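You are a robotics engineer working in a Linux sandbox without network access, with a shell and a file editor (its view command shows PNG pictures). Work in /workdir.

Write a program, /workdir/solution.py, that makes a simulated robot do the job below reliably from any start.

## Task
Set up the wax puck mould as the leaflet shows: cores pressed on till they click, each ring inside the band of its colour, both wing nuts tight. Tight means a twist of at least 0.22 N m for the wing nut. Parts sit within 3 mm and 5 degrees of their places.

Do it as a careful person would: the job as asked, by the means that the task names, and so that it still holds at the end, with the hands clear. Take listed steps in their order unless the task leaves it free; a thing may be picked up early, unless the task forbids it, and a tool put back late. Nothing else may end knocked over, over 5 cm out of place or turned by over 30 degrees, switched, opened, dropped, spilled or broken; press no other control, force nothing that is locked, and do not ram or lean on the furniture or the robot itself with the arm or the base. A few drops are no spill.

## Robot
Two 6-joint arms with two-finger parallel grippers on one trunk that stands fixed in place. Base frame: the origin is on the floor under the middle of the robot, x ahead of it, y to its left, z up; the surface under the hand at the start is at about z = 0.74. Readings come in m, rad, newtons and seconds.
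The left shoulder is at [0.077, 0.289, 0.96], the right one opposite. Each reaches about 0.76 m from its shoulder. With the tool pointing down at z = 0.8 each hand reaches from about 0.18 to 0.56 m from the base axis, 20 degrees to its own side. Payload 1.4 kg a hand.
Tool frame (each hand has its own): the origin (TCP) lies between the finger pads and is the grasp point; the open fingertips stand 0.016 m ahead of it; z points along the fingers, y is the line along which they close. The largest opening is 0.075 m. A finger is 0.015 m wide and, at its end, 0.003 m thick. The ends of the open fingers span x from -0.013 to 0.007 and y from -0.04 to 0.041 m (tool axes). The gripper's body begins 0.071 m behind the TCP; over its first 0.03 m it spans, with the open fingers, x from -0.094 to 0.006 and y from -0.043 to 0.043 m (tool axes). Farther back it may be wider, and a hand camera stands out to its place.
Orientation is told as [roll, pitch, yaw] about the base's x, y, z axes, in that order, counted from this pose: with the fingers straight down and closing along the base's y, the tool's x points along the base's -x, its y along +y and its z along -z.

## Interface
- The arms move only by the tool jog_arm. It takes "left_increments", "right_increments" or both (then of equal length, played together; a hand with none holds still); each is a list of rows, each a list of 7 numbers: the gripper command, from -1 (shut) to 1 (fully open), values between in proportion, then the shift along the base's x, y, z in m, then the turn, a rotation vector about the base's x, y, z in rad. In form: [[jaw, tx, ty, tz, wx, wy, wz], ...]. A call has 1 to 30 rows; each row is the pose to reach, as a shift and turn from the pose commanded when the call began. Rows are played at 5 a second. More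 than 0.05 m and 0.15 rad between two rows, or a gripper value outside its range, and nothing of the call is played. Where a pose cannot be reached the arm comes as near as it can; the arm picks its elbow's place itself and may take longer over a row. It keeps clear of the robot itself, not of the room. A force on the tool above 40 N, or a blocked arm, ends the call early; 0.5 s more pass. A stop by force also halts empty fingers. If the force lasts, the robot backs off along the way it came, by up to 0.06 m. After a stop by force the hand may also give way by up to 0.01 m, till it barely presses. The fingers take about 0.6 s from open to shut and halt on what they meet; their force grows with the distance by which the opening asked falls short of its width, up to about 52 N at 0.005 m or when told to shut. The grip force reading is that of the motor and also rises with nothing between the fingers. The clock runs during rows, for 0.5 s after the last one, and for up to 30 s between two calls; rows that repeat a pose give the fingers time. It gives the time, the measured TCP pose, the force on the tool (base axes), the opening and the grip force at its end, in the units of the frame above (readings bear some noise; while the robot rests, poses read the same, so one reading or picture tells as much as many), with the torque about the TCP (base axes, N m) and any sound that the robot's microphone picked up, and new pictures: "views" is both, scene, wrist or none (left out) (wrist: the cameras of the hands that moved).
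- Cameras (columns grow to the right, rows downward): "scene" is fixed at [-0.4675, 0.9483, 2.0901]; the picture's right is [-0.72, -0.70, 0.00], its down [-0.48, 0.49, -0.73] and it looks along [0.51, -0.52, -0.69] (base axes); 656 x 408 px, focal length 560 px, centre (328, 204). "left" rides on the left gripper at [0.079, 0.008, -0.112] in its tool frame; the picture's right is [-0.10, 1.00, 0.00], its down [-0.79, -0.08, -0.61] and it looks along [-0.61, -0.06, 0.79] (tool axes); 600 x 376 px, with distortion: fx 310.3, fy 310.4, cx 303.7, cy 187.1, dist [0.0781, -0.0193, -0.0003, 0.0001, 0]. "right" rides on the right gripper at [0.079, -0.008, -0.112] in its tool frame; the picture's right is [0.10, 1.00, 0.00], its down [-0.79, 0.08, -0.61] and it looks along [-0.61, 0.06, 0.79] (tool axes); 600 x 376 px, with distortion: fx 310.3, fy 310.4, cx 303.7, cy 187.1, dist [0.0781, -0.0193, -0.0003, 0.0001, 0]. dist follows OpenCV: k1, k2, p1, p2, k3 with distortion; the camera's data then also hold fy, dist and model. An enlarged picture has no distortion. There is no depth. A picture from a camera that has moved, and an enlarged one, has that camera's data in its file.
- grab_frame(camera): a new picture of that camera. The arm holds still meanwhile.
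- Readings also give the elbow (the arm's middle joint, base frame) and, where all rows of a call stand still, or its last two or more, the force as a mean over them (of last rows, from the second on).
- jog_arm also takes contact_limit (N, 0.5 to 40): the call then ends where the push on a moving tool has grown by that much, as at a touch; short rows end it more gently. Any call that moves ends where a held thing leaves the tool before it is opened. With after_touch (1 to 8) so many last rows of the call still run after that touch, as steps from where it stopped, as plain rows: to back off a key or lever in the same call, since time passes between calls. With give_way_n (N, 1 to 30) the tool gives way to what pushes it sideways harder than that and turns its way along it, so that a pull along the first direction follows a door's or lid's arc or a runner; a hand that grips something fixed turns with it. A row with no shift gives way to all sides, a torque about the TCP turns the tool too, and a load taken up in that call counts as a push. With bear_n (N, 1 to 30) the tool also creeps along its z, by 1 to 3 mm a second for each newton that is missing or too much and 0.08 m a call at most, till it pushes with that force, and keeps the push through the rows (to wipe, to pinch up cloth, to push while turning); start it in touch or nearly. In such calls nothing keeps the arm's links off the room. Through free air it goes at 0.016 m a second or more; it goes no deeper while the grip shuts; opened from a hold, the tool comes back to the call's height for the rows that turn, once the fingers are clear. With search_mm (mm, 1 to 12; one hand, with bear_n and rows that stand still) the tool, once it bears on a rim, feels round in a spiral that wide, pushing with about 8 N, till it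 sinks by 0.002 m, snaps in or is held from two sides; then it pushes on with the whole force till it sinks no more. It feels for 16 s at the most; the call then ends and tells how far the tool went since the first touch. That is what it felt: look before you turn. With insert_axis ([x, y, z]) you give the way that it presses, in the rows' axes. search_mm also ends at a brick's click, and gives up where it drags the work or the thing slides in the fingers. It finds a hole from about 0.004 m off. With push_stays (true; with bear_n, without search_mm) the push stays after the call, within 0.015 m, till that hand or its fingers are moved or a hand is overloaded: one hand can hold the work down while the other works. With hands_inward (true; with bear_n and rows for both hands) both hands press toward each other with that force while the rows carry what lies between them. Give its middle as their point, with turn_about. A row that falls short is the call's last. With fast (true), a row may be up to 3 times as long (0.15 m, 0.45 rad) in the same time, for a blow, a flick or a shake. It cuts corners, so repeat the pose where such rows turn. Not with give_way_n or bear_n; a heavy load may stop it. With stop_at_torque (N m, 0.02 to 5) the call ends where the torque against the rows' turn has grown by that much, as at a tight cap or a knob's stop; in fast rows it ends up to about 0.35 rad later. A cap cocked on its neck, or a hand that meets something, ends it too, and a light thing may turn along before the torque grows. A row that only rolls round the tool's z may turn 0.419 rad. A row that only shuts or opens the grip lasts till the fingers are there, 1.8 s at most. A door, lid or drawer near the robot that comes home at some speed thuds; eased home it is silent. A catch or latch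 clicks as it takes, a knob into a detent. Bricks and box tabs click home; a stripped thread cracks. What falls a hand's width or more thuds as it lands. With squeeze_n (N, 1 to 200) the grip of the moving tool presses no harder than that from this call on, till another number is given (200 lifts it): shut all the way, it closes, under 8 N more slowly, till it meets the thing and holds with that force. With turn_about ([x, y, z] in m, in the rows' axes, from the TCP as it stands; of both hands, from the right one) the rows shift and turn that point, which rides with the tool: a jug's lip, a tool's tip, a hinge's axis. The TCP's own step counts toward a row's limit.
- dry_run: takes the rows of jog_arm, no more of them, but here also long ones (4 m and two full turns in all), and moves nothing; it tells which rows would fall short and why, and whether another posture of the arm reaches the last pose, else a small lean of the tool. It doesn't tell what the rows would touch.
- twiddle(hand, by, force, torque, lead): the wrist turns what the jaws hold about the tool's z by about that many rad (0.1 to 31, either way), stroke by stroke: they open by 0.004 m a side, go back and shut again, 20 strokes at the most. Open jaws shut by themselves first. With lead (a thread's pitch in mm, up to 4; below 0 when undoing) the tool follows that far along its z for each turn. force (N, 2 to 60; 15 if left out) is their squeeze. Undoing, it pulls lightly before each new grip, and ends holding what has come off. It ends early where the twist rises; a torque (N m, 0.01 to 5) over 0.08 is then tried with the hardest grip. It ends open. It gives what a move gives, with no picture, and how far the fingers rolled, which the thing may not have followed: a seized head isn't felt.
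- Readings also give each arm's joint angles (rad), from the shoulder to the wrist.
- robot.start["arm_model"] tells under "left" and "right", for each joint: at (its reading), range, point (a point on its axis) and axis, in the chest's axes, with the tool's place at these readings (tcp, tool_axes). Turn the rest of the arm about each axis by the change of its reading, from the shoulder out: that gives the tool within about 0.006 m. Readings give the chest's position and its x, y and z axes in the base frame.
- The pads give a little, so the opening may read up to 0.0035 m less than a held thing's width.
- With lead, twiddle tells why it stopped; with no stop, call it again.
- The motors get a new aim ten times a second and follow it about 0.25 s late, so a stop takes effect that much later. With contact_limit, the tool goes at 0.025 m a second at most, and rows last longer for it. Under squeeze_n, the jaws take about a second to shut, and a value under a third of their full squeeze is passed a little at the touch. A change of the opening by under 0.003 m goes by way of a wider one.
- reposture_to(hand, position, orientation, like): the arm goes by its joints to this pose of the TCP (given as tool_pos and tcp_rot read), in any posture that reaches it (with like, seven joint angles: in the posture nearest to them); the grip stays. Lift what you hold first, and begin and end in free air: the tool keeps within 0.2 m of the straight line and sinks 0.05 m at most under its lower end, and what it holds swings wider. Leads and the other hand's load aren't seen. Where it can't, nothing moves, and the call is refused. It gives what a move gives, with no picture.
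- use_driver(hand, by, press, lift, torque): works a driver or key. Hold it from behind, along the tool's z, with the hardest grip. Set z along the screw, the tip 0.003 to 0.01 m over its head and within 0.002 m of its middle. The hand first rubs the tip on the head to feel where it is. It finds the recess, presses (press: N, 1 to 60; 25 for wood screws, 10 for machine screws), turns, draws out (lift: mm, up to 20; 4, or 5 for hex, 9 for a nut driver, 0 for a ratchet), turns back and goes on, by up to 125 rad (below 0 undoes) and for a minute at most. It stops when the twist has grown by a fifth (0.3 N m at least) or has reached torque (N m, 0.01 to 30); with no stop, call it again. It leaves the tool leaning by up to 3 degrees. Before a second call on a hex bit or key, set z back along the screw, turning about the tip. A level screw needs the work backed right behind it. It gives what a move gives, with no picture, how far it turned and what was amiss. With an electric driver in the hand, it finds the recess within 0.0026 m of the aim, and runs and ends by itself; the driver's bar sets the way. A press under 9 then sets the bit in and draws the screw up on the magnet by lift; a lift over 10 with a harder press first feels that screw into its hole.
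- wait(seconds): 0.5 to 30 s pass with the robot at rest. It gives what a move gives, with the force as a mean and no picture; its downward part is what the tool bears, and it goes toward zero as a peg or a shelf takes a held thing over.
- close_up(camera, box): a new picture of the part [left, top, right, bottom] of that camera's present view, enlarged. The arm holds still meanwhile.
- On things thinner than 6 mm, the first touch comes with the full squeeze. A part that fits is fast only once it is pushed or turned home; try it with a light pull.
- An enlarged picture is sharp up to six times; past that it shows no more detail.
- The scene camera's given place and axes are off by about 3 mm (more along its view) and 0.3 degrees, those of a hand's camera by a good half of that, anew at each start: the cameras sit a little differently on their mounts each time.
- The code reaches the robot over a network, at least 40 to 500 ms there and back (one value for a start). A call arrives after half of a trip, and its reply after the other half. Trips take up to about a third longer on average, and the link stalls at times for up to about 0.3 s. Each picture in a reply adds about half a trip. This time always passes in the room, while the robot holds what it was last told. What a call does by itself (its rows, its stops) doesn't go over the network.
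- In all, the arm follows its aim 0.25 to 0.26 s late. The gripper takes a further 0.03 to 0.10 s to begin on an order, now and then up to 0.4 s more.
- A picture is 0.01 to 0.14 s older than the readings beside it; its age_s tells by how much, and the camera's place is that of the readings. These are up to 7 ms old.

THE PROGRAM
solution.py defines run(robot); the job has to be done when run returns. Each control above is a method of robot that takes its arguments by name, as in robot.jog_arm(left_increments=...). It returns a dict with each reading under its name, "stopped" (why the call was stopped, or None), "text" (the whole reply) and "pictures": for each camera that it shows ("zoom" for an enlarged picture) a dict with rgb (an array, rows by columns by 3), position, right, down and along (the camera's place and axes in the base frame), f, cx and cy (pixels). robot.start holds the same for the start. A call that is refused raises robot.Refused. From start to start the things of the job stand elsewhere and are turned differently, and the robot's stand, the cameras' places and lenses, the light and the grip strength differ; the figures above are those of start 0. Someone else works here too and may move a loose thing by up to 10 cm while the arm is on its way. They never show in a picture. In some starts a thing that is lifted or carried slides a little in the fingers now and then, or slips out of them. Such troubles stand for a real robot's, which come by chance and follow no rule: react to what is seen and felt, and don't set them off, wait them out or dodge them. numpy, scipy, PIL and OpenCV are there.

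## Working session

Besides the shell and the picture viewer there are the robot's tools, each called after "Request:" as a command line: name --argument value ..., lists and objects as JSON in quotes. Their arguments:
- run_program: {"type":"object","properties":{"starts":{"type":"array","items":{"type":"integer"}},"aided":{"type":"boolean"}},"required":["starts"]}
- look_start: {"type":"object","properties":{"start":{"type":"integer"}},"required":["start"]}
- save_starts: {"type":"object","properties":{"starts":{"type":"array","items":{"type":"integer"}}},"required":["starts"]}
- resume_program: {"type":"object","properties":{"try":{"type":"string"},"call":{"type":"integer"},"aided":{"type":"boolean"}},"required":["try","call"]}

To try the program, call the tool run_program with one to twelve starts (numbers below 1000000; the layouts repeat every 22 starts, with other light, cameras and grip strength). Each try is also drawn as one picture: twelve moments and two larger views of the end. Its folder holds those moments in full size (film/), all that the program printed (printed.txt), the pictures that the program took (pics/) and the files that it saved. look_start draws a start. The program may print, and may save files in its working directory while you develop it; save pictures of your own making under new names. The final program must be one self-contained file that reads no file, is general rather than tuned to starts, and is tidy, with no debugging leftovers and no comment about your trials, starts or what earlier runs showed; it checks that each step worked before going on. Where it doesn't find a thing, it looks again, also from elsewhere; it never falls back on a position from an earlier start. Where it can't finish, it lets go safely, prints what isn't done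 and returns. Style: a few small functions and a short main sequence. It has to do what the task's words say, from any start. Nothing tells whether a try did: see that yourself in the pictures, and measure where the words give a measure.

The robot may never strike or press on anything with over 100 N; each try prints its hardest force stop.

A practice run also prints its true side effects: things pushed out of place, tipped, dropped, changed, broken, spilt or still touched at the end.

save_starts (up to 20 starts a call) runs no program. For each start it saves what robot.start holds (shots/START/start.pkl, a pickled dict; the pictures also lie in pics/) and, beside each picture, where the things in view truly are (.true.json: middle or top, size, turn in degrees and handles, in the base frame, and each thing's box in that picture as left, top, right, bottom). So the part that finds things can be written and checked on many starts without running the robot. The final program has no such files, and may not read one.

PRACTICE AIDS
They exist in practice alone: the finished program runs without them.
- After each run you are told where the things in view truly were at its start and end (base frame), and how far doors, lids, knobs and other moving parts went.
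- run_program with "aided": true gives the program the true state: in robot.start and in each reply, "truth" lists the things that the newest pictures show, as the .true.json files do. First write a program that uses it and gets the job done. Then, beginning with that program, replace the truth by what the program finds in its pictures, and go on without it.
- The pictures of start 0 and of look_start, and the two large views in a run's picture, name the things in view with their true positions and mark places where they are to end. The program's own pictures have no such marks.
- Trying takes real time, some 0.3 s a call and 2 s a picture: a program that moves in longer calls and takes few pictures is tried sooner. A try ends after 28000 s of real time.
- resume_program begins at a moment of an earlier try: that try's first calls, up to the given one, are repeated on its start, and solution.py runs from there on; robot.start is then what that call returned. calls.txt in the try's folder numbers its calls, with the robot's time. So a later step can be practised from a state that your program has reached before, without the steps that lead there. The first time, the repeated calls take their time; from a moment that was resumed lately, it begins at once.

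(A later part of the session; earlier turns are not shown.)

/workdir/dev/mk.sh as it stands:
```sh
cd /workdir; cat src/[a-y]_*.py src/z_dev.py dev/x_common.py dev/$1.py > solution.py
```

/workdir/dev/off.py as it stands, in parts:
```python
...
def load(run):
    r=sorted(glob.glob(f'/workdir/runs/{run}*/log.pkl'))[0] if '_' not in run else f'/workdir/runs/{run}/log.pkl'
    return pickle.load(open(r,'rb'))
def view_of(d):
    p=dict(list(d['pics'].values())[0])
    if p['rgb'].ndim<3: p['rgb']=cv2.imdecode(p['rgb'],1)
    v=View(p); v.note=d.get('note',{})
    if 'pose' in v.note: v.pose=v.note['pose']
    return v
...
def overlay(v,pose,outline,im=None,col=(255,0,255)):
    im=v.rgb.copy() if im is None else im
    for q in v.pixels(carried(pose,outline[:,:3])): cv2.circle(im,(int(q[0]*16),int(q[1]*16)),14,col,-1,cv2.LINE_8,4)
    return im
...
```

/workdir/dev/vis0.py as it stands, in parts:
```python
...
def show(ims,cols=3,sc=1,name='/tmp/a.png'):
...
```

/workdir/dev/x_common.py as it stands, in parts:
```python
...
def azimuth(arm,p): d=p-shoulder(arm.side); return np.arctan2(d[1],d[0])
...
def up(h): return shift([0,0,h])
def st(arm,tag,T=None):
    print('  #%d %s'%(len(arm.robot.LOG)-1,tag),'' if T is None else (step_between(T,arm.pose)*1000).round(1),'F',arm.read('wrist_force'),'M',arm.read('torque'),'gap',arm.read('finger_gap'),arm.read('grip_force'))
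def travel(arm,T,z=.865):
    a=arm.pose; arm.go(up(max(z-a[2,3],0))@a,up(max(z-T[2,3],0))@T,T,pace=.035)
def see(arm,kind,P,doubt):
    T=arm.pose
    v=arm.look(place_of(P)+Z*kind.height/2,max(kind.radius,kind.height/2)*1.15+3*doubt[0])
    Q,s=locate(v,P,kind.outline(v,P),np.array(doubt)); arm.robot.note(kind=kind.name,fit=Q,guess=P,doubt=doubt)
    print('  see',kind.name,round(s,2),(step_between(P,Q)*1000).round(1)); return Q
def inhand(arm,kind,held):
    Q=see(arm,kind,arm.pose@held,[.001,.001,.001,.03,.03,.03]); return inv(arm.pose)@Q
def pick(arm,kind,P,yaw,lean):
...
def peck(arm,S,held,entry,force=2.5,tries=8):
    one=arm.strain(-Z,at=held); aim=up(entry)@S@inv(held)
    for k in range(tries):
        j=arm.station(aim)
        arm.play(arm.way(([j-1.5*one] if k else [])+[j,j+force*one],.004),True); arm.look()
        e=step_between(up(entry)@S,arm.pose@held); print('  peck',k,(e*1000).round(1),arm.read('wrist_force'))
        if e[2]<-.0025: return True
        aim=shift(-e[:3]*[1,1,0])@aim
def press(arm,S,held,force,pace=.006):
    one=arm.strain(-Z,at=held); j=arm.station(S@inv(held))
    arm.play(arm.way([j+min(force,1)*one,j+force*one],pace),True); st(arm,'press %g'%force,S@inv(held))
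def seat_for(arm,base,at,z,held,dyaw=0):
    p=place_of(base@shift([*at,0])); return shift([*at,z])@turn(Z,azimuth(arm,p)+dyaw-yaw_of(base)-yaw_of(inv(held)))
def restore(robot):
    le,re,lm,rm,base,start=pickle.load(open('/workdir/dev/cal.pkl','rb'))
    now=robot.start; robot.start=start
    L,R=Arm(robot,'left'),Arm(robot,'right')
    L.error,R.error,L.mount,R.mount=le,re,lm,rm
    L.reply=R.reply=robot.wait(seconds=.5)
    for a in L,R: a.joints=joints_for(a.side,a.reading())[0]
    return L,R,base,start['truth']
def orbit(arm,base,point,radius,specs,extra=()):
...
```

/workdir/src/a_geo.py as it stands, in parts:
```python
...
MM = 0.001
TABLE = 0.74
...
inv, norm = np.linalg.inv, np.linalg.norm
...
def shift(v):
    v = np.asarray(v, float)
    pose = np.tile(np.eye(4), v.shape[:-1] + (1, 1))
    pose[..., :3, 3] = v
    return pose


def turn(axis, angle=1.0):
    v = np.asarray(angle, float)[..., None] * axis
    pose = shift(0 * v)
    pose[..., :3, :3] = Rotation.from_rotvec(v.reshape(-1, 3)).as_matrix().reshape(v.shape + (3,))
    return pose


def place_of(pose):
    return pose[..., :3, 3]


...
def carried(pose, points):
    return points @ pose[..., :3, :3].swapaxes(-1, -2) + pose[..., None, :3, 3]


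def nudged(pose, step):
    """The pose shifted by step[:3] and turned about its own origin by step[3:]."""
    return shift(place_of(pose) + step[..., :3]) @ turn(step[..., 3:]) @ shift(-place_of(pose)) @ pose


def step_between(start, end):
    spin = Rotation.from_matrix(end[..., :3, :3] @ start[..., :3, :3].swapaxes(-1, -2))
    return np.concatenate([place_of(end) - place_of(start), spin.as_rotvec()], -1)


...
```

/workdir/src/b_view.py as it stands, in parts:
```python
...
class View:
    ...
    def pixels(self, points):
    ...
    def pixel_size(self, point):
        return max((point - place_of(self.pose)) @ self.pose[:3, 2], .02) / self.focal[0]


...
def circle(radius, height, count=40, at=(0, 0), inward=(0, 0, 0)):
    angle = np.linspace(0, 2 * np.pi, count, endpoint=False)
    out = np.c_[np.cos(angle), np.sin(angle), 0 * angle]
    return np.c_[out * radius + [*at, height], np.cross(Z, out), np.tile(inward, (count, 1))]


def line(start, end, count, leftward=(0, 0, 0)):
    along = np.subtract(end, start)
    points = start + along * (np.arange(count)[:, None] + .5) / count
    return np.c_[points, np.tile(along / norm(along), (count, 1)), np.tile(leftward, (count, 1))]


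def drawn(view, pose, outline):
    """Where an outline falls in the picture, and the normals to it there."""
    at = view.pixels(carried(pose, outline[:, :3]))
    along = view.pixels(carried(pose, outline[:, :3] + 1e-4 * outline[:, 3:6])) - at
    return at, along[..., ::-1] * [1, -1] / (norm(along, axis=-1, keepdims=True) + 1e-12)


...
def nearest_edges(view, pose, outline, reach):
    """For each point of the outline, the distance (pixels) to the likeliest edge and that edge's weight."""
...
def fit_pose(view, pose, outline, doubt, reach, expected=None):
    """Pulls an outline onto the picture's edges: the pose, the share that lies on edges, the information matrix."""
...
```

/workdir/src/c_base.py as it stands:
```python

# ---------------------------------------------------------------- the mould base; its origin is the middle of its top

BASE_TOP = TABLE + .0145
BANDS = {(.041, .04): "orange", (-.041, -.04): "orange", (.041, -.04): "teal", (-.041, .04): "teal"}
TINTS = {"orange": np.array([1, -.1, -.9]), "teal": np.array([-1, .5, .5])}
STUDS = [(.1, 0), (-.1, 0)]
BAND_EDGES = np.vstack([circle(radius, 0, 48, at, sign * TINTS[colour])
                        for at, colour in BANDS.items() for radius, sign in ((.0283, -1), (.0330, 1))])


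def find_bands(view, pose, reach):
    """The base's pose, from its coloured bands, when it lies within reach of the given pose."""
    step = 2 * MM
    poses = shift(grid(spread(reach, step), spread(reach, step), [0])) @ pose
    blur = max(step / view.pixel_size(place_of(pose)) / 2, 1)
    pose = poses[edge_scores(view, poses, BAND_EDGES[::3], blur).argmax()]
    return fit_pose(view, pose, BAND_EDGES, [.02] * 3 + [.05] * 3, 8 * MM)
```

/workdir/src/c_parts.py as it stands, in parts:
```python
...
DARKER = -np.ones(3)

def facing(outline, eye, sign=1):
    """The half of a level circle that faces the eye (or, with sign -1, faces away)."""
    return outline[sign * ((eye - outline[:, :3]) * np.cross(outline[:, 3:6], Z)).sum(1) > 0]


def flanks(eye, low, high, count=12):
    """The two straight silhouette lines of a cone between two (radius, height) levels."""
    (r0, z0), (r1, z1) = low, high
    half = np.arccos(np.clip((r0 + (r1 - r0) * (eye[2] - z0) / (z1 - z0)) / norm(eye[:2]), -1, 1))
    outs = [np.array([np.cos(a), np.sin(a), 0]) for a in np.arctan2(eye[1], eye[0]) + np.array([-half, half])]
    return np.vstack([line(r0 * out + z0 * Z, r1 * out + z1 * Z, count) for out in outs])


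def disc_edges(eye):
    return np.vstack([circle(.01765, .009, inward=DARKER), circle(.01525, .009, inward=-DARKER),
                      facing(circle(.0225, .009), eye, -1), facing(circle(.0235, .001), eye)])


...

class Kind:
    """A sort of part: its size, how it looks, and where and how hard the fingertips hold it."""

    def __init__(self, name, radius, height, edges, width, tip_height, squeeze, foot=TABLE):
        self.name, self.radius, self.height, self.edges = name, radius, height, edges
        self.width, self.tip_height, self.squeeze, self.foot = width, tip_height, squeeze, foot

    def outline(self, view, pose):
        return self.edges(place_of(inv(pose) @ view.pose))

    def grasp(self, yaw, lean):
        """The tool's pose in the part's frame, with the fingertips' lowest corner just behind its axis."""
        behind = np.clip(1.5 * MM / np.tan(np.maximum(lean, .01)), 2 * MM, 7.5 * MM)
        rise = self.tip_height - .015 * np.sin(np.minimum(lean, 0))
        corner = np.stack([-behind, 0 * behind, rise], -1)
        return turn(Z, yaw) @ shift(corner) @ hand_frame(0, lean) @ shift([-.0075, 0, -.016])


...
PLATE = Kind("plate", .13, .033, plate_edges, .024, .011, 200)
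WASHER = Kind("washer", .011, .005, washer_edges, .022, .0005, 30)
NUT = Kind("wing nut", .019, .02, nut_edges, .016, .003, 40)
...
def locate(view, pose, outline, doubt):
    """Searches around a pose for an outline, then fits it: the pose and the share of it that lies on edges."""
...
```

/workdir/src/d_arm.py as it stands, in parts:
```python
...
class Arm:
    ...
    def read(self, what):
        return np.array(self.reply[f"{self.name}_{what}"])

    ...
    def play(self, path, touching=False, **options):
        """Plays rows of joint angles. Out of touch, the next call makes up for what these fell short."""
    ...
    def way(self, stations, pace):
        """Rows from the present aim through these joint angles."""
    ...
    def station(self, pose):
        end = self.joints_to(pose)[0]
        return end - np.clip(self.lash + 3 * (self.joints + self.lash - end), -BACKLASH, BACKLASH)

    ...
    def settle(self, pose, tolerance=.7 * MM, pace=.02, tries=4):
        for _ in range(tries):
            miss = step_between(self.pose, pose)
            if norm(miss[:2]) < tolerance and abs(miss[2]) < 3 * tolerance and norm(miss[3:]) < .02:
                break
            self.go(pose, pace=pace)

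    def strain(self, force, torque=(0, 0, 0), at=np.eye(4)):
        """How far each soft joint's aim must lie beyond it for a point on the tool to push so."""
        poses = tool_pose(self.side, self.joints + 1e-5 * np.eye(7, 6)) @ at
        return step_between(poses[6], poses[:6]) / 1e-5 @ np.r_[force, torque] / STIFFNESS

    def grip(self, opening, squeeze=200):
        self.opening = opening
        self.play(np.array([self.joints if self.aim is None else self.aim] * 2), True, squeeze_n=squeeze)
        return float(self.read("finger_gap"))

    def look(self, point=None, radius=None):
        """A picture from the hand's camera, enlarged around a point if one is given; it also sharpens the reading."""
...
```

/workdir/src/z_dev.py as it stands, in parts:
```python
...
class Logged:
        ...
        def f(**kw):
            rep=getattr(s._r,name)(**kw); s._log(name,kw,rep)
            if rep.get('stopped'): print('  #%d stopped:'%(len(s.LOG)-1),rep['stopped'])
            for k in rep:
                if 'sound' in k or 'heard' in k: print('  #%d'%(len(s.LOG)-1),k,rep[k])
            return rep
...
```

View /tmp/a.png

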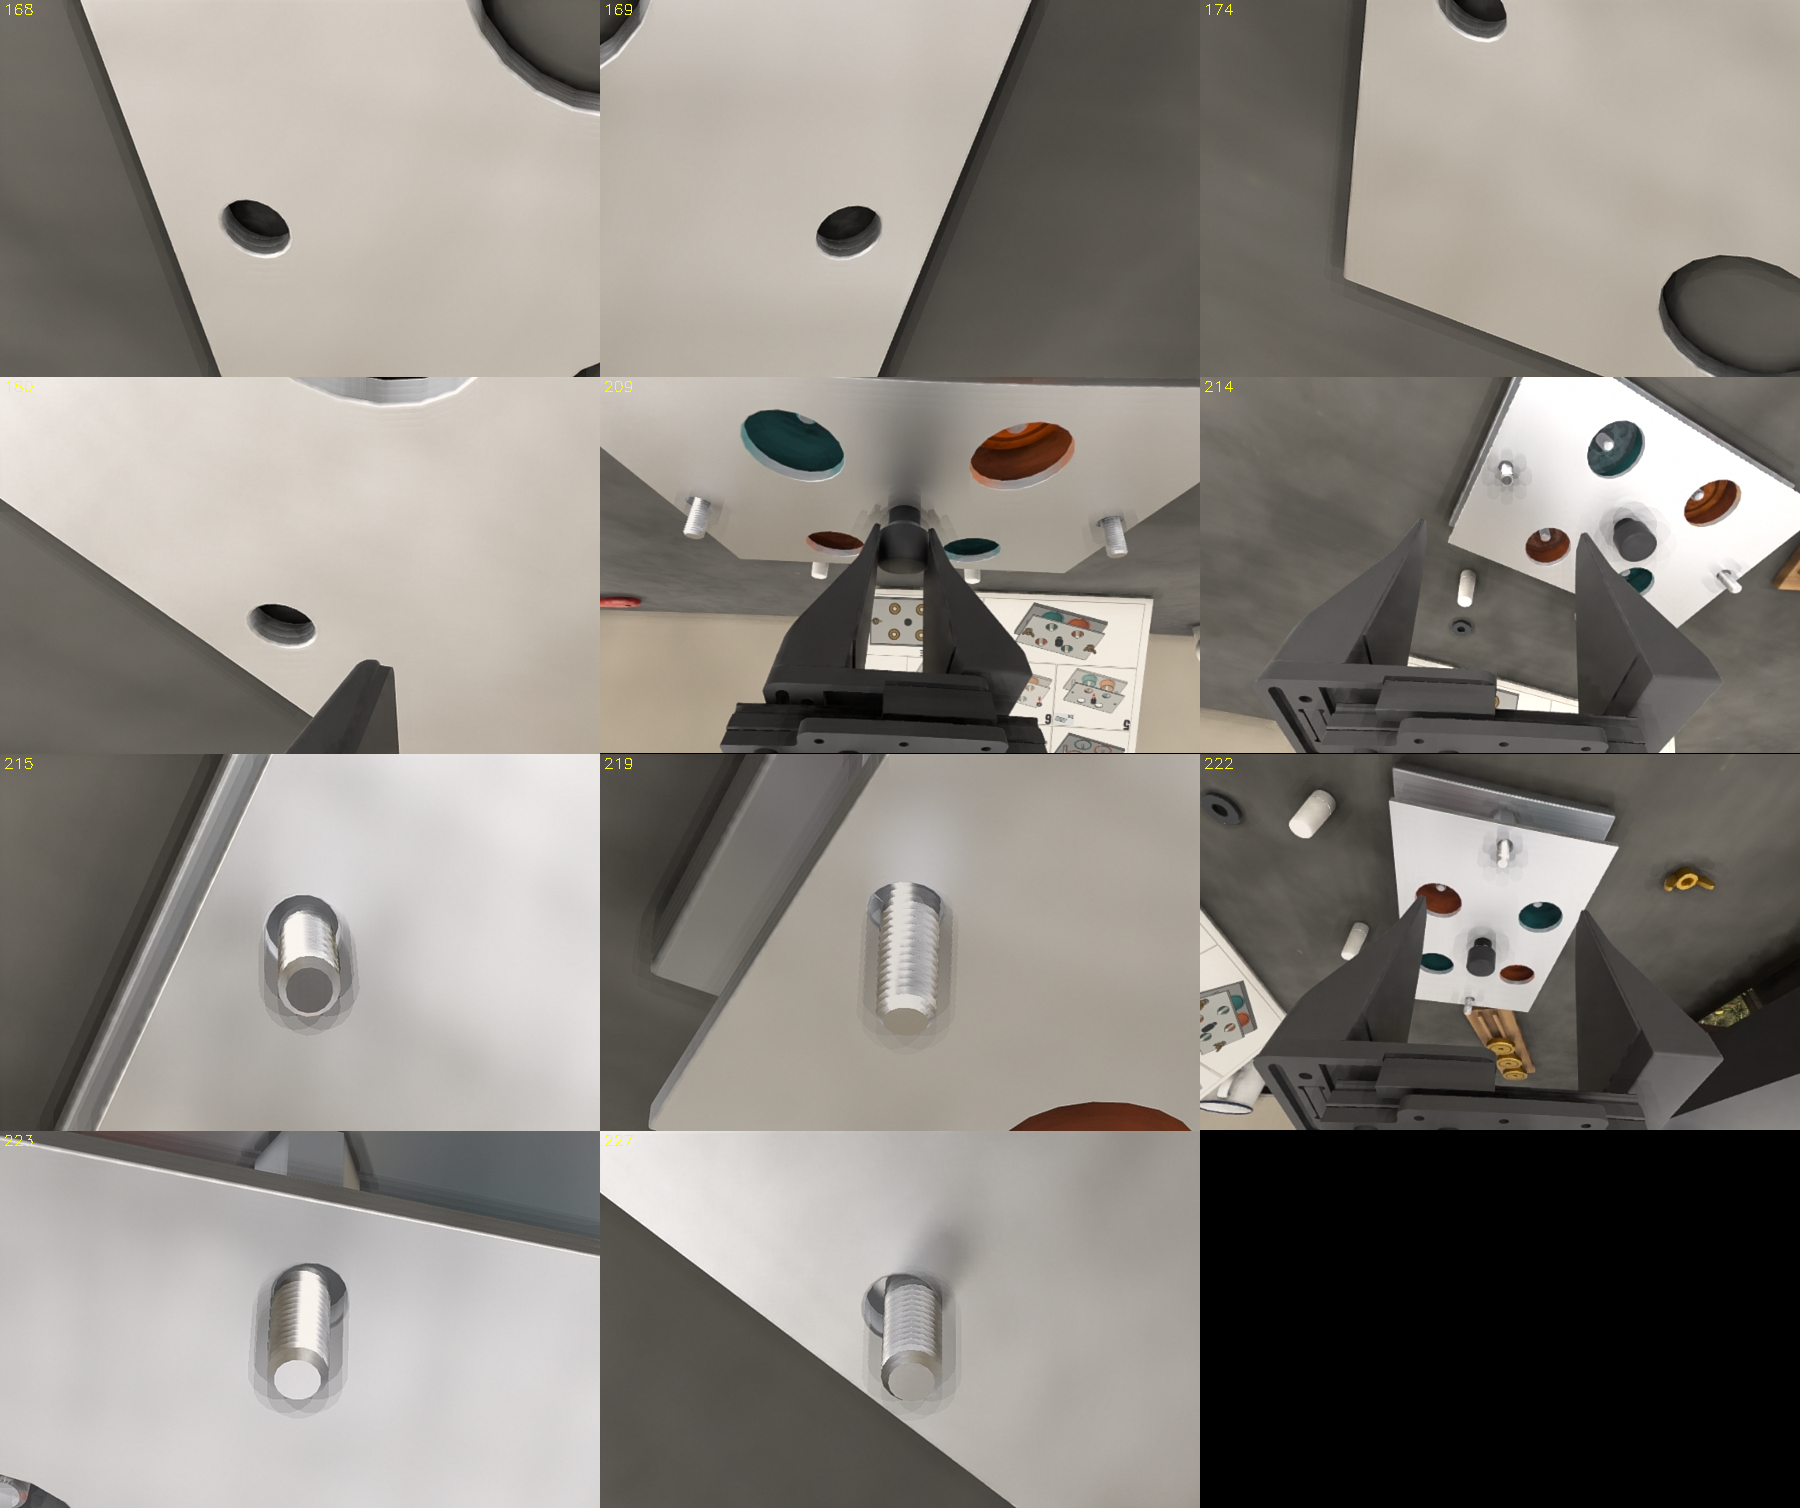

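```bash
cd /workdir/dev; cat > ba.py <<'E'
from off import *
def ba(groups,poses,model,par,reach=(1.,.6,.4,.3),prior=2.):
    """groups: list of lists of views sharing a camera pose; model(par(mm), eye)->outline"""
    names=list(par); x=np.array([par[n] for n in names],float); x0=x.copy(); poses=list(poses)
    mk=lambda x:type('P',(),{n:v*MM for n,v in zip(names,x)})
    for r in reach:
        meas=[]
        for g,(vs,P) in enumerate(zip(groups,poses)):
            for v in vs:
                eye=place_of(inv(P)@v.pose); o,m=model(mk(x),eye)
                off,w=nearest_edges(v,P,o[m],max(r*MM/v.pixel_size(place_of(P)),1.5)); at,n=drawn(v,P,o[m])
                meas.append((g,v,eye,m,at+off[:,None]*n,n,np.sqrt(w)))
        def res(u):
            p=mk(u[:len(x)]); out=[(u[:len(x)]-x0)/prior]
            for g,v,eye,m,t,n,w in meas:
                P=nudged(poses[g],u[len(x)+6*g:len(x)+6*g+6]*MM)
                out.append(((v.pixels(carried(P,model(p,eye)[0][m][:,:3]))-t)*n).sum(1)*w)
            return np.concatenate(out)
        s=least_squares(res,np.r_[x,np.zeros(6*len(poses))],loss='cauchy',f_scale=.5,diff_step=None,max_nfev=15)
        poses=[nudged(P,s.x[len(x)+6*g:len(x)+6*g+6]*MM) for g,P in enumerate(poses)]; x=s.x[:len(x)]
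    sd=np.sqrt(np.diag(inv(s.jac.T@s.jac)))*.3
    print(', '.join('%s=%.2f(%.2f)'%a for a in zip(names,x,sd)))
    return mk(x),poses
def face(o,eye,sign=1): return o,sign*((eye-o[:,:3])*np.cross(o[:,3:6],Z)).sum(1)>0
def full(o): return o,np.ones(len(o),bool)
def cat(l): return np.vstack([a for a,b in l]),np.concatenate([b for a,b in l])
def mv(o,x,y): return o+np.r_[x,y,[0]*7]
def fl(eye,x,y,lo,hi,n=12): return full(mv(flanks(eye-[x,y,0],lo,hi,n),x,y))
E
cat > t.py <<'E'
from ba import *
L=load('016'); base=pickle.load(open('cal.pkl','rb'))[4]
ks=[k for k in range(len(L)) if L[k][2].get('note',{}).get('orbit')]; print(ks)
G=[[view_of(L[k+i][2]) for i in(0,1)] for k in ks[:5]]
P=[fit_pose(g[0],base,BAND_EDGES,[.02]*3+[.05]*3,.004)[0] for g in G]
def bands(p): return [full(circle(r,0,64,(np.sign(at[0])*.041,np.sign(at[1])*p.ay),s*TINTS[c])) for at,c in BANDS.items() for r,s in((p.r1,-1),(p.r2,1))]
def model(p,eye):
    c=(-.041+p.dx,-p.ay+p.dy)
    return cat(bands(p)+[face(circle(p.g2,p.hg,64,c,DARKER),eye),face(circle(p.g2,p.hg,64,c,DARKER),eye,-1),full(circle(p.g1,p.hg,64,c,-DARKER)),face(circle(p.rt,p.ht,64,c),eye,-1),face(circle(p.rb,p.hb,64,c),eye)]
      +[full(circle(p.rp,p.hp,24,(np.sign(at[0])*.041,np.sign(at[1])*p.ay))) for at in BANDS])
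p,P=ba(G,P,model,dict(ay=40,r1=28.3,r2=33,dx=0,dy=0,g1=15.25,g2=17.65,hg=9,rt=22.5,ht=9,rb=23.5,hb=1,rp=3,hp=19.5))
ims=[]
for g,Q in zip(G,P):
    o,m=model(p,place_of(inv(Q)@g[1].pose)); ims.append(overlay(g[1],Q,o[m]))
show(ims[:4],2,1.5)
E
time python3 t.py
```

```text
[30, 34, 38, 42, 46, 149, 153, 157, 161, 166, 172, 178, 214, 218, 222, 226]
ay=39.99(0.01), r1=28.46(0.01), r2=32.92(0.01), dx=0.10(0.01), dy=0.17(0.01), g1=15.49(0.00), g2=17.94(0.00), hg=8.84(0.01), rt=22.76(0.01), ht=8.80(0.03), rb=23.70(0.01), hb=0.79(0.04), rp=2.82(0.01), hp=18.88(0.02)
real	0m10.408s
user	0m12.711s
sys	0m0.088s
```

View /tmp/a.png

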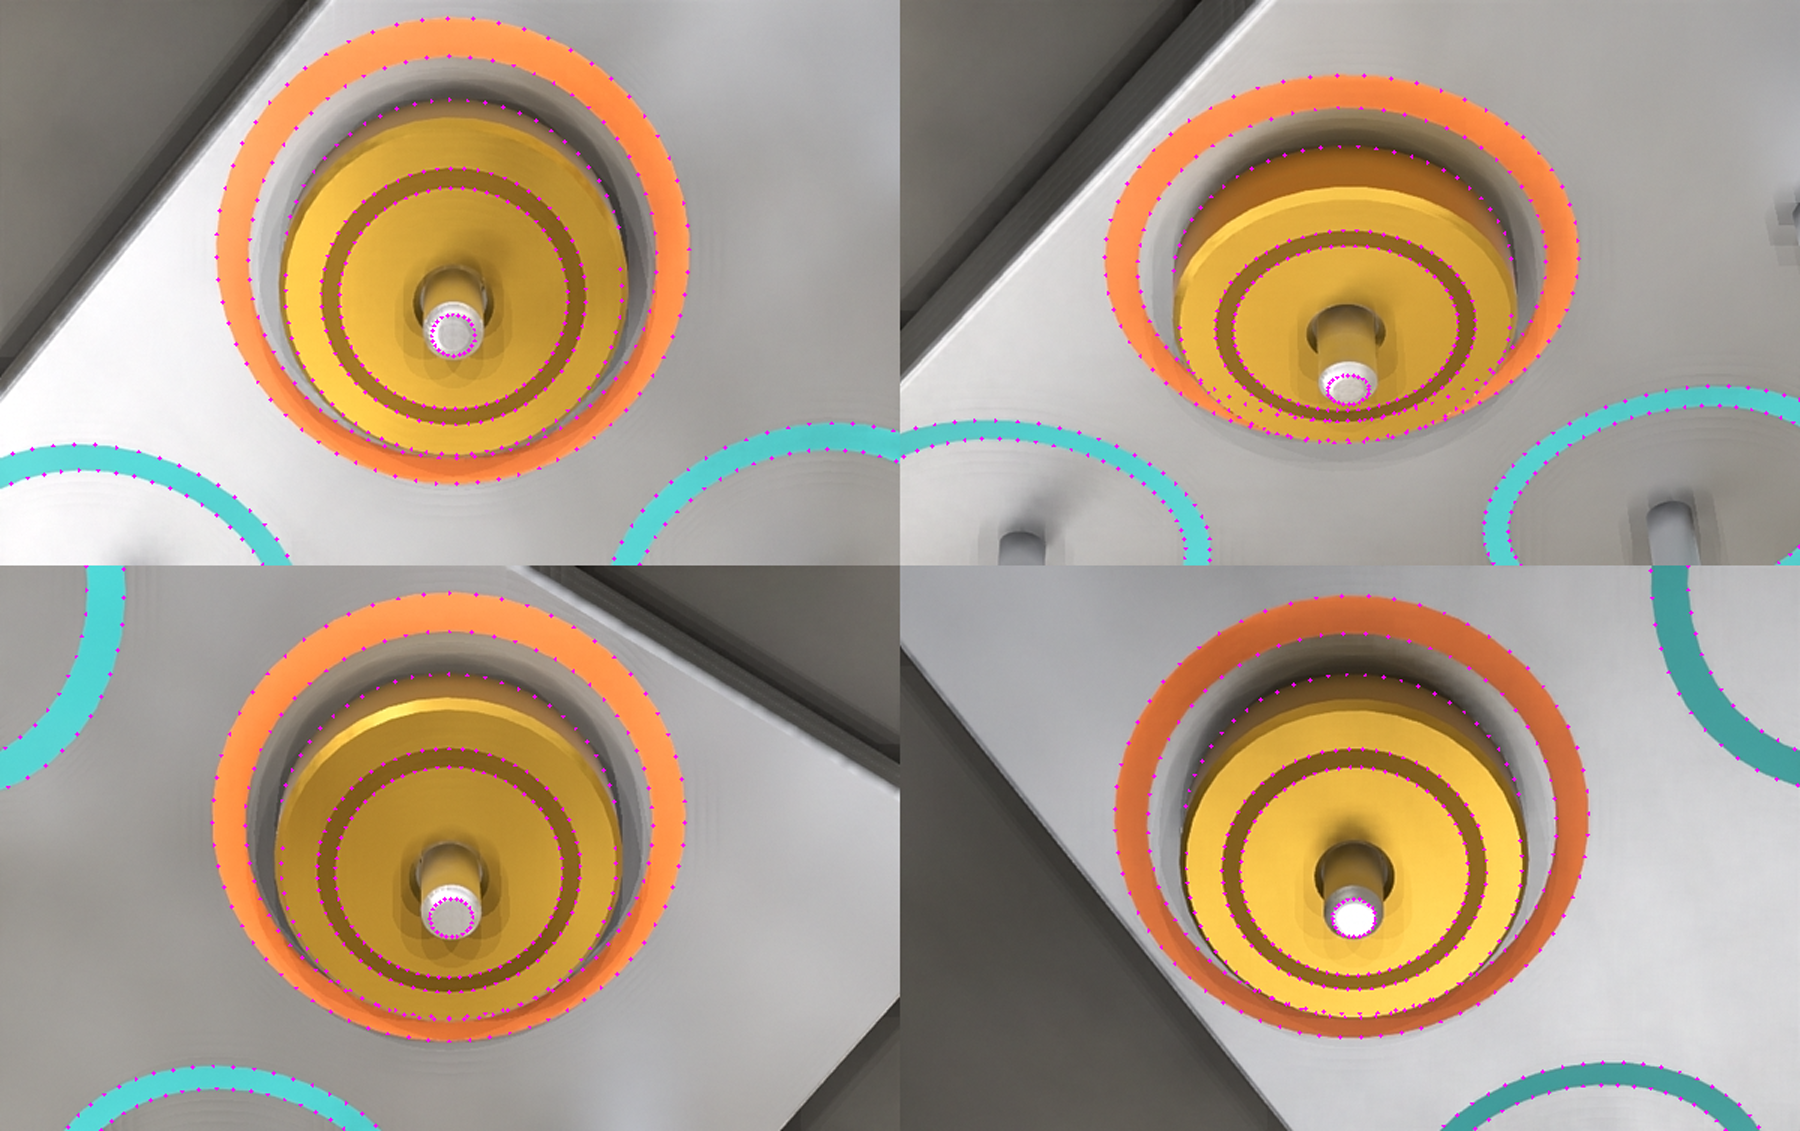

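```bash
cd /workdir/dev; python3 - <<'E'
s=open('../src/c_base.py').read()
s=s.replace('TABLE + .0145','TABLE + .014').replace('circle(radius, 0, 48','circle(radius, .0002, 48').replace('(.0283, -1), (.0330, 1)','(.02845, -1), (.03293, 1)')
open('../src/c_base.py','w').write(s)
s=open('../src/c_parts.py').read()
s=s.replace('.01765, .009','.01794, .00904').replace('.01525, .009','.01549, .00904').replace('circle(.0225, .009)','circle(.02276, .009)').replace('circle(.0235, .001)','circle(.0237, .001)')
open('../src/c_parts.py','w').write(s)
E
cat > t.py <<'E'
from ba import *
L=load('016'); base=pickle.load(open('cal.pkl','rb'))[4]
ks=[k for k in range(len(L)) if L[k][2].get('note',{}).get('orbit')]
G=[[view_of(L[k+i][2]) for i in(0,1)] for k in ks[5:9]]
P=[fit_pose(g[0],base,BAND_EDGES,[.02]*3+[.05]*3,.004)[0] for g in G]
def model(p,eye):
    c=(-.041+p.dx,-.04+p.dy)
    return cat([face(circle(.03293,.0002,64,at,TINTS[cc]),eye) for at,cc in BANDS.items()]+[face(circle(p.rb,p.hb,80,c),eye),fl(eye,*c,(p.rf,.002),(p.rf,.029)),face(circle(p.ri,p.hi,60,c),eye),face(circle(p.ro,p.ho,60,c),eye,-1)])
p,P=ba(G,P,model,dict(dx=0,dy=0,rb=28,hb=1,rf=28,ri=24.9,hi=31,ro=27.1,ho=31))
ims=[]
for g,Q in list(zip(G,P))[:2]:
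    o,m=model(p,place_of(inv(Q)@g[1].pose)); ims.append(overlay(g[1],Q,o[m]))
G=[[view_of(L[k+i][2]) for i in(0,1)] for k in ks[12:]]+[[view_of(L[209][2])]]
S=base@shift([0,0,.031])
P=[fit_pose(g[0],S,PLATE.outline(g[0],S),[.02]*3+[.05]*3,.004)[0] for g in G]
def model(p,eye):
    cs=np.array([[1,1],[-1,1],[-1,-1],[1,-1]])*[p.a,p.b]; cs=np.c_[cs,[.005]*4]
    return cat([full(line(cs[k-1],cs[k],40,-DARKER)) for k in range(4)]+[face(circle(p.r,.005,64,at),eye) for at in BANDS]+[face(circle(p.r,p.lo,64,at),eye,-1) for at in BANDS]
     +[face(circle(p.rs,.005,30,(s*p.xs,0)),eye) for s in(1,-1)]+[fl(eye,p.sx,p.sy,(p.sr,.006),(p.sr,.02),20),full(circle(p.tr,p.th,30,(p.sx,p.sy)))]
     +[fl(eye,p.sx2,p.sy2,(p.sr,.006),(p.sr,.02),20)]
     +[fl(eye,0,0,(p.kr,.02),(p.kr,.03)),face(circle(p.kt,p.kh),eye,-1),face(circle(p.nr,.005),eye)])
p,P=ba(G,P,model,dict(a=112,b=70,r=17.5,lo=0,rs=5.3,xs=99,sx=98,sy=.5,sx2=-100,sy2=.5,sr=3.9,tr=2.9,th=22,kr=12,kt=11.5,kh=33,nr=8),reach=(2,1.5,1,.6,.4))
for g,Q in list(zip(G,P))[:3:2]:
  for v in g:
    o,m=model(p,place_of(inv(Q)@v.pose)); ims.append(overlay(v,Q,o[m]))
show(ims,2,1.5)
E
time python3 t.py
```

```text
dx=-0.47(0.01), dy=-0.21(0.02), rb=27.83(0.02), hb=0.77(0.05), rf=27.98(0.01), ri=24.20(0.02), hi=30.16(0.05), ro=27.93(0.02), ho=30.44(0.04)
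a=111.95(0.03), b=69.92(0.02), r=17.37(0.01), lo=0.42(0.03), rs=5.16(0.01), xs=97.94(0.03), sx=96.83(0.02), sy=1.04(0.02), sx2=-99.30(0.07), sy2=1.28(0.05), sr=3.89(0.01), tr=2.96(0.01), th=22.18(0.02), kr=11.58(0.02), kt=11.41(0.06), kh=32.46(0.06), nr=7.71(0.03)
real	0m25.591s
user	0m31.841s
sys	0m0.076s
```

View /tmp/a.png

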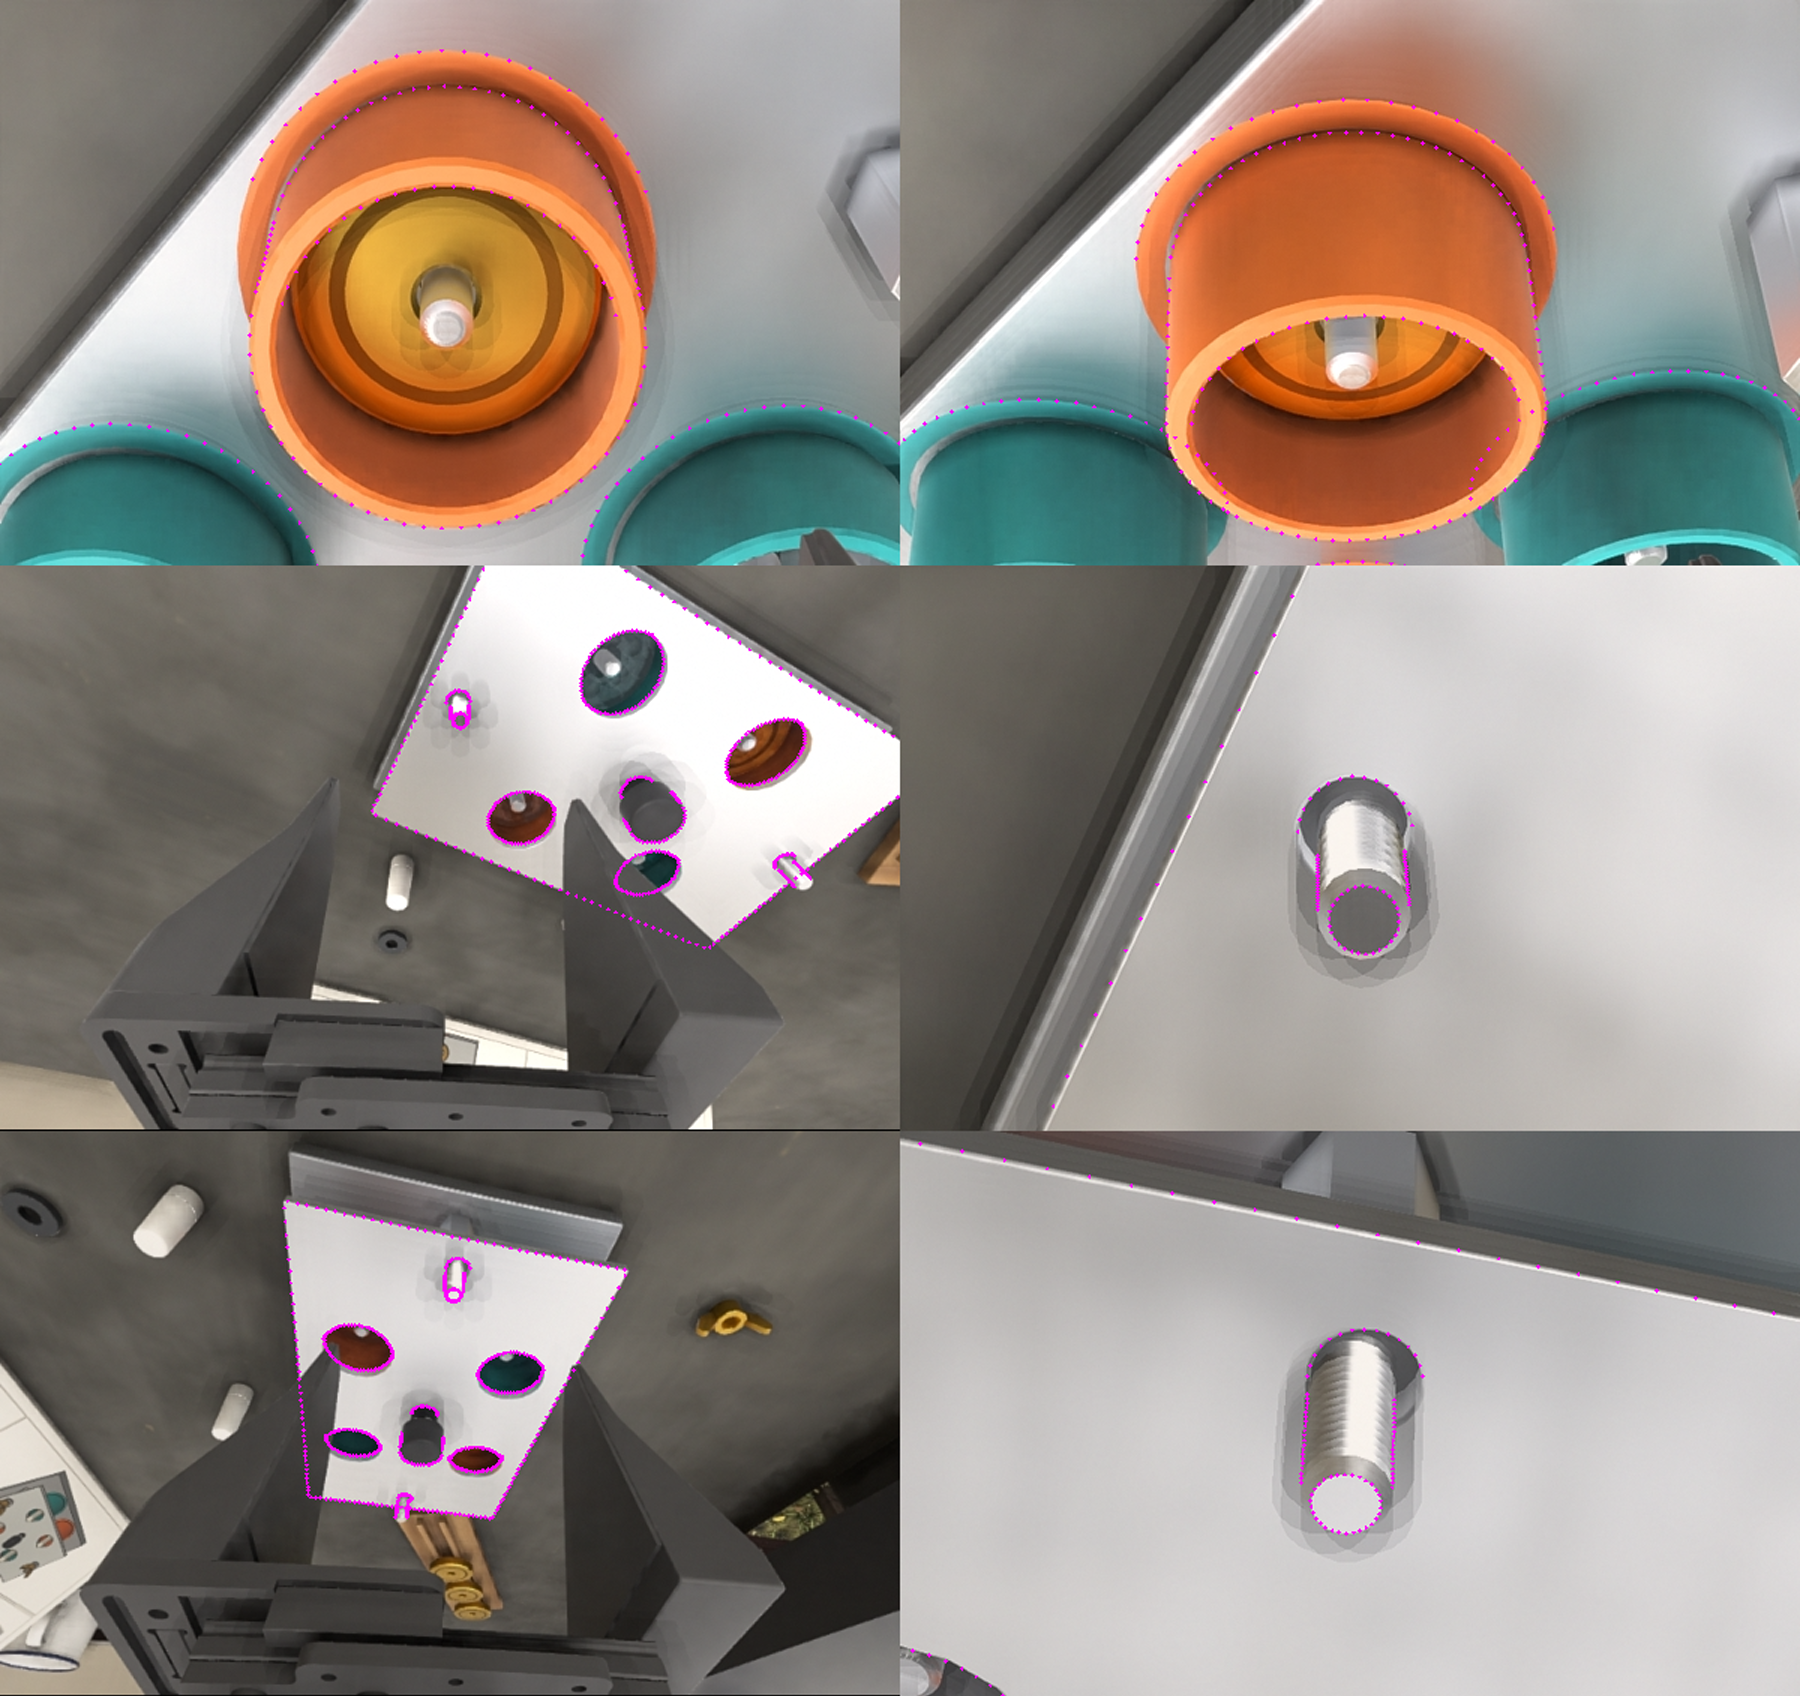

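```bash
cd /workdir/dev; python3 - <<'E'
s=open('../src/c_base.py').read()
s=s.replace('STUDS = [(.1, 0), (-.1, 0)]','STUDS = [(.098, 0), (-.098, 0)]')
open('../src/c_base.py','w').write(s)
s=open('../src/c_parts.py').read()
a=s.index('def facing'); b=s.index('class Kind')
s=s[:a]+'''def lathed(eye, profile, at=(0, 0), count=64):
    """The silhouette of a turned shape, given as (radius, height) corners in mm."""
    profile, eye = np.array(profile) * MM, eye - [*at, 0]
    around, edges = circle(1, 0, count)[:, :3] @ eye, []
    fronts = [(around - r0) * (z1 - z0) > (eye[2] - z0) * (r1 - r0) for (r0, z0), (r1, z1) in zip(profile, profile[1:])]
    for corner, before, after in zip(profile[1:], fronts, fronts[1:]):
        edges.append(circle(*corner, count, at)[before != after])
    for (r0, z0), (r1, z1) in zip(profile, profile[1:]):
        if z0 - z1 > 3 * MM:
            half = np.arccos(np.clip((r0 + (r1 - r0) * (eye[2] - z0) / (z1 - z0)) / norm(eye[:2]), -1, 1))
            for out in turn(Z, np.arctan2(eye[1], eye[0]) + np.array([-half, half]))[:, :3, 0]:
                edges.append(line(r0 * out + [*at, z0], r1 * out + [*at, z1], int((z0 - z1) / .0017)))
    return np.vstack(edges)


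def disc_edges(eye):
    return np.vstack([circle(.01794, .009, inward=DARKER), circle(.01549, .009, inward=-DARKER),
                      lathed(eye, [(0, 9), (22.7, 9), (23.7, 8), (23.7, 1), (22.7, 0), (0, 0)])])


def core_edges(eye):
    return lathed(eye, [(0, 40), (6, 40), (6.5, 39.3), (7.5, 10), (7.5, .5), (7, 0), (0, 0)])


def ring_edges(eye):
    return lathed(eye, [(24.2, 9), (24.2, 30.2), (25, 31), (27.2, 31), (28, 30.2), (28, .8), (27.2, 0), (0, 0)])


def plate_edges(eye):
    corners = np.array([[.112, .07, .005], [-.112, .07, .005], [-.112, -.07, .005], [.112, -.07, .005]])
    return np.vstack([line(corners[k - 1], corners[k], 24, -DARKER) for k in range(4)]
                     + [lathed(eye, [(30, .3), (17.37, .3), (17.37, 5), (30, 5)], at, 40) for at in BANDS])


def washer_edges(eye):
    return lathed(eye, [(4.45, 0), (4.45, 5), (11, 5), (11, 0), (0, 0)])


def nut_edges(eye):
    wings = [line(np.array([.0085, side * .0017, .013]) * [end, 1, 1], [end * .015, side * .0017, .0192], 8)
             for end in (1, -1) for side in (1, -1)]
    hub = lathed(eye, [(4.3, 6), (4.3, 11.5), (4.8, 12), (7.5, 12), (8, 11.5), (8, .5), (7.5, 0), (0, 0)])
    return np.vstack(wings + [hub[abs(hub[:, 1]) > .002]])


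def stud_edges(eye):
    """The top of a stud, with the origin in the middle of its end."""
    return np.vstack([circle(.00296, 0), lathed(eye, [(2.96, 0), (3.9, -1), (3.9, -11)], count=40)])


'''+s[b:]
open('../src/c_parts.py','w').write(s)
E
cat >> x_common.py <<'E'
def extra(arm): print('    ',[l for l in arm.reply['text'].split('\n') if not l.startswith(('left','right','chest','clock'))])
def hover2(arm,kind,held,plate,at,z,dyaw,entry):
    S=plate@seat_for(arm,plate,at,z,held,dyaw)
    travel(arm,up(entry+.035)@S@inv(held))
    arm.go(up(entry+.018)@S@inv(held),pace=.01)
    v=arm.look(); Q,s,I=fit_pose(v,plate,PLATE.outline(v,plate),[.002]*3+[.005]*3,.004); print('  plate',round(s,2),(step_between(plate,Q)*1000).round(1))
    top=Q@shift([*at,.022]); v=arm.look(place_of(top),.012)
    top2,s=locate(v,top,stud_edges(place_of(inv(top)@v.pose)),np.array([.001,.001,.0002,.001,.001,.001])); print('  stud',s,(step_between(top,top2)*1000).round(1))
    held=inhand(arm,kind,held)
    S=shift(place_of(top2)-place_of(top))@Q@inv(plate)@S
    T=S@inv(held); st(arm,'hover',T)
    arm.go(up(entry+.006)@T,pace=.005); st(arm,'hover',T)
    return S,held
def pickw(arm,kind,P,yaw,lean):
    arm.opening=min(kind.width+.014,.075)
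    G=lambda P:shift(place_of(P))@kind.grasp(yaw,lean)
    travel(arm,up(.03)@G(P))
    P=see(arm,kind,P,[.004,.004,.002,.005,.005,.1])
    arm.go(up(.012)@G(P),pace=.01); arm.settle(up(.003)@G(P),.001,.005)
    P=see(arm,kind,P,[.001,.001,.001,.005,.005,.03])
    j=arm.station(G(P)); arm.play(arm.way([j,j+1.5*arm.strain(-Z)],.004),True); st(arm,'touch',G(P))
    P=see(arm,kind,P,[.001,.001,.001,.005,.005,.03]); st(arm,'touch',G(P))
    held=inv(arm.pose)@P; held[1,3]=0
    arm.grip(0,kind.squeeze); st(arm,'closed',G(P))
    arm.go(G(P),up(.03)@G(P),pace=.01); st(arm,'lifted',up(.03)@G(P))
    return inhand(arm,kind,held)
E
cat > e12.py <<'E'
def go(robot):
    L,R,base,T0=restore(robot)
    plate=base@shift([.0012,-.0011,.031]); at=(.098,0)
    P=shift([.278,-.258,TABLE])
    orbit(R,base,place_of(P),.016,[(0,-.4,.19),(1.3,.2,.19),(-1.3,.4,.19)])
    held=pickw(R,WASHER,P,azimuth(R,place_of(P)),0)
    S,held=hover2(R,WASHER,held,plate,at,.005,0,.017)
    if peck(R,S,held,.017,tries=15): press(R,S,held,1.5)
    R.grip(.034); R.go(up(.05)@S@inv(held),pace=.01)
    orbit(R,base,place_of(S)+.007*Z,.02,[(0,-.4,.2),(0,.5,.2),(1.3,.2,.2),(-1.3,.2,.2)])
    print('WASHER DONE',len(robot.LOG)-1)
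    P=shift([.408,-.342,TABLE])@turn(Z,np.radians(84))
    held=pick(R,NUT,P,np.radians(84),0)
    S,held=hover2(R,NUT,held,plate,at,.022,1.8,0)
    print('HOVER',len(robot.LOG)-1); pickle.dump((S,held),open('/workdir/dev/nut.pkl','wb'))
    peck(R,S,held,0,tries=4)
    for a in np.arange(.3,3.7,.3):
        S2=S@turn(Z,-a); R.play(R.way([R.station(S2@inv(held))+3*R.strain(-Z,at=held)],.01),True); R.look(); st(R,'turn %.1f'%a,S2@inv(held)); extra(R)
    inhand(R,NUT,held)
    R.play(R.way([R.station(S2@inv(held))-3*R.strain(-Z,at=held)],.01),True); st(R,'pull',S2@inv(held))
E
sh mk.sh e12; tail -1 ../runs/016_start21/calls.txt
```

```text
255 299.0 s close_up
```

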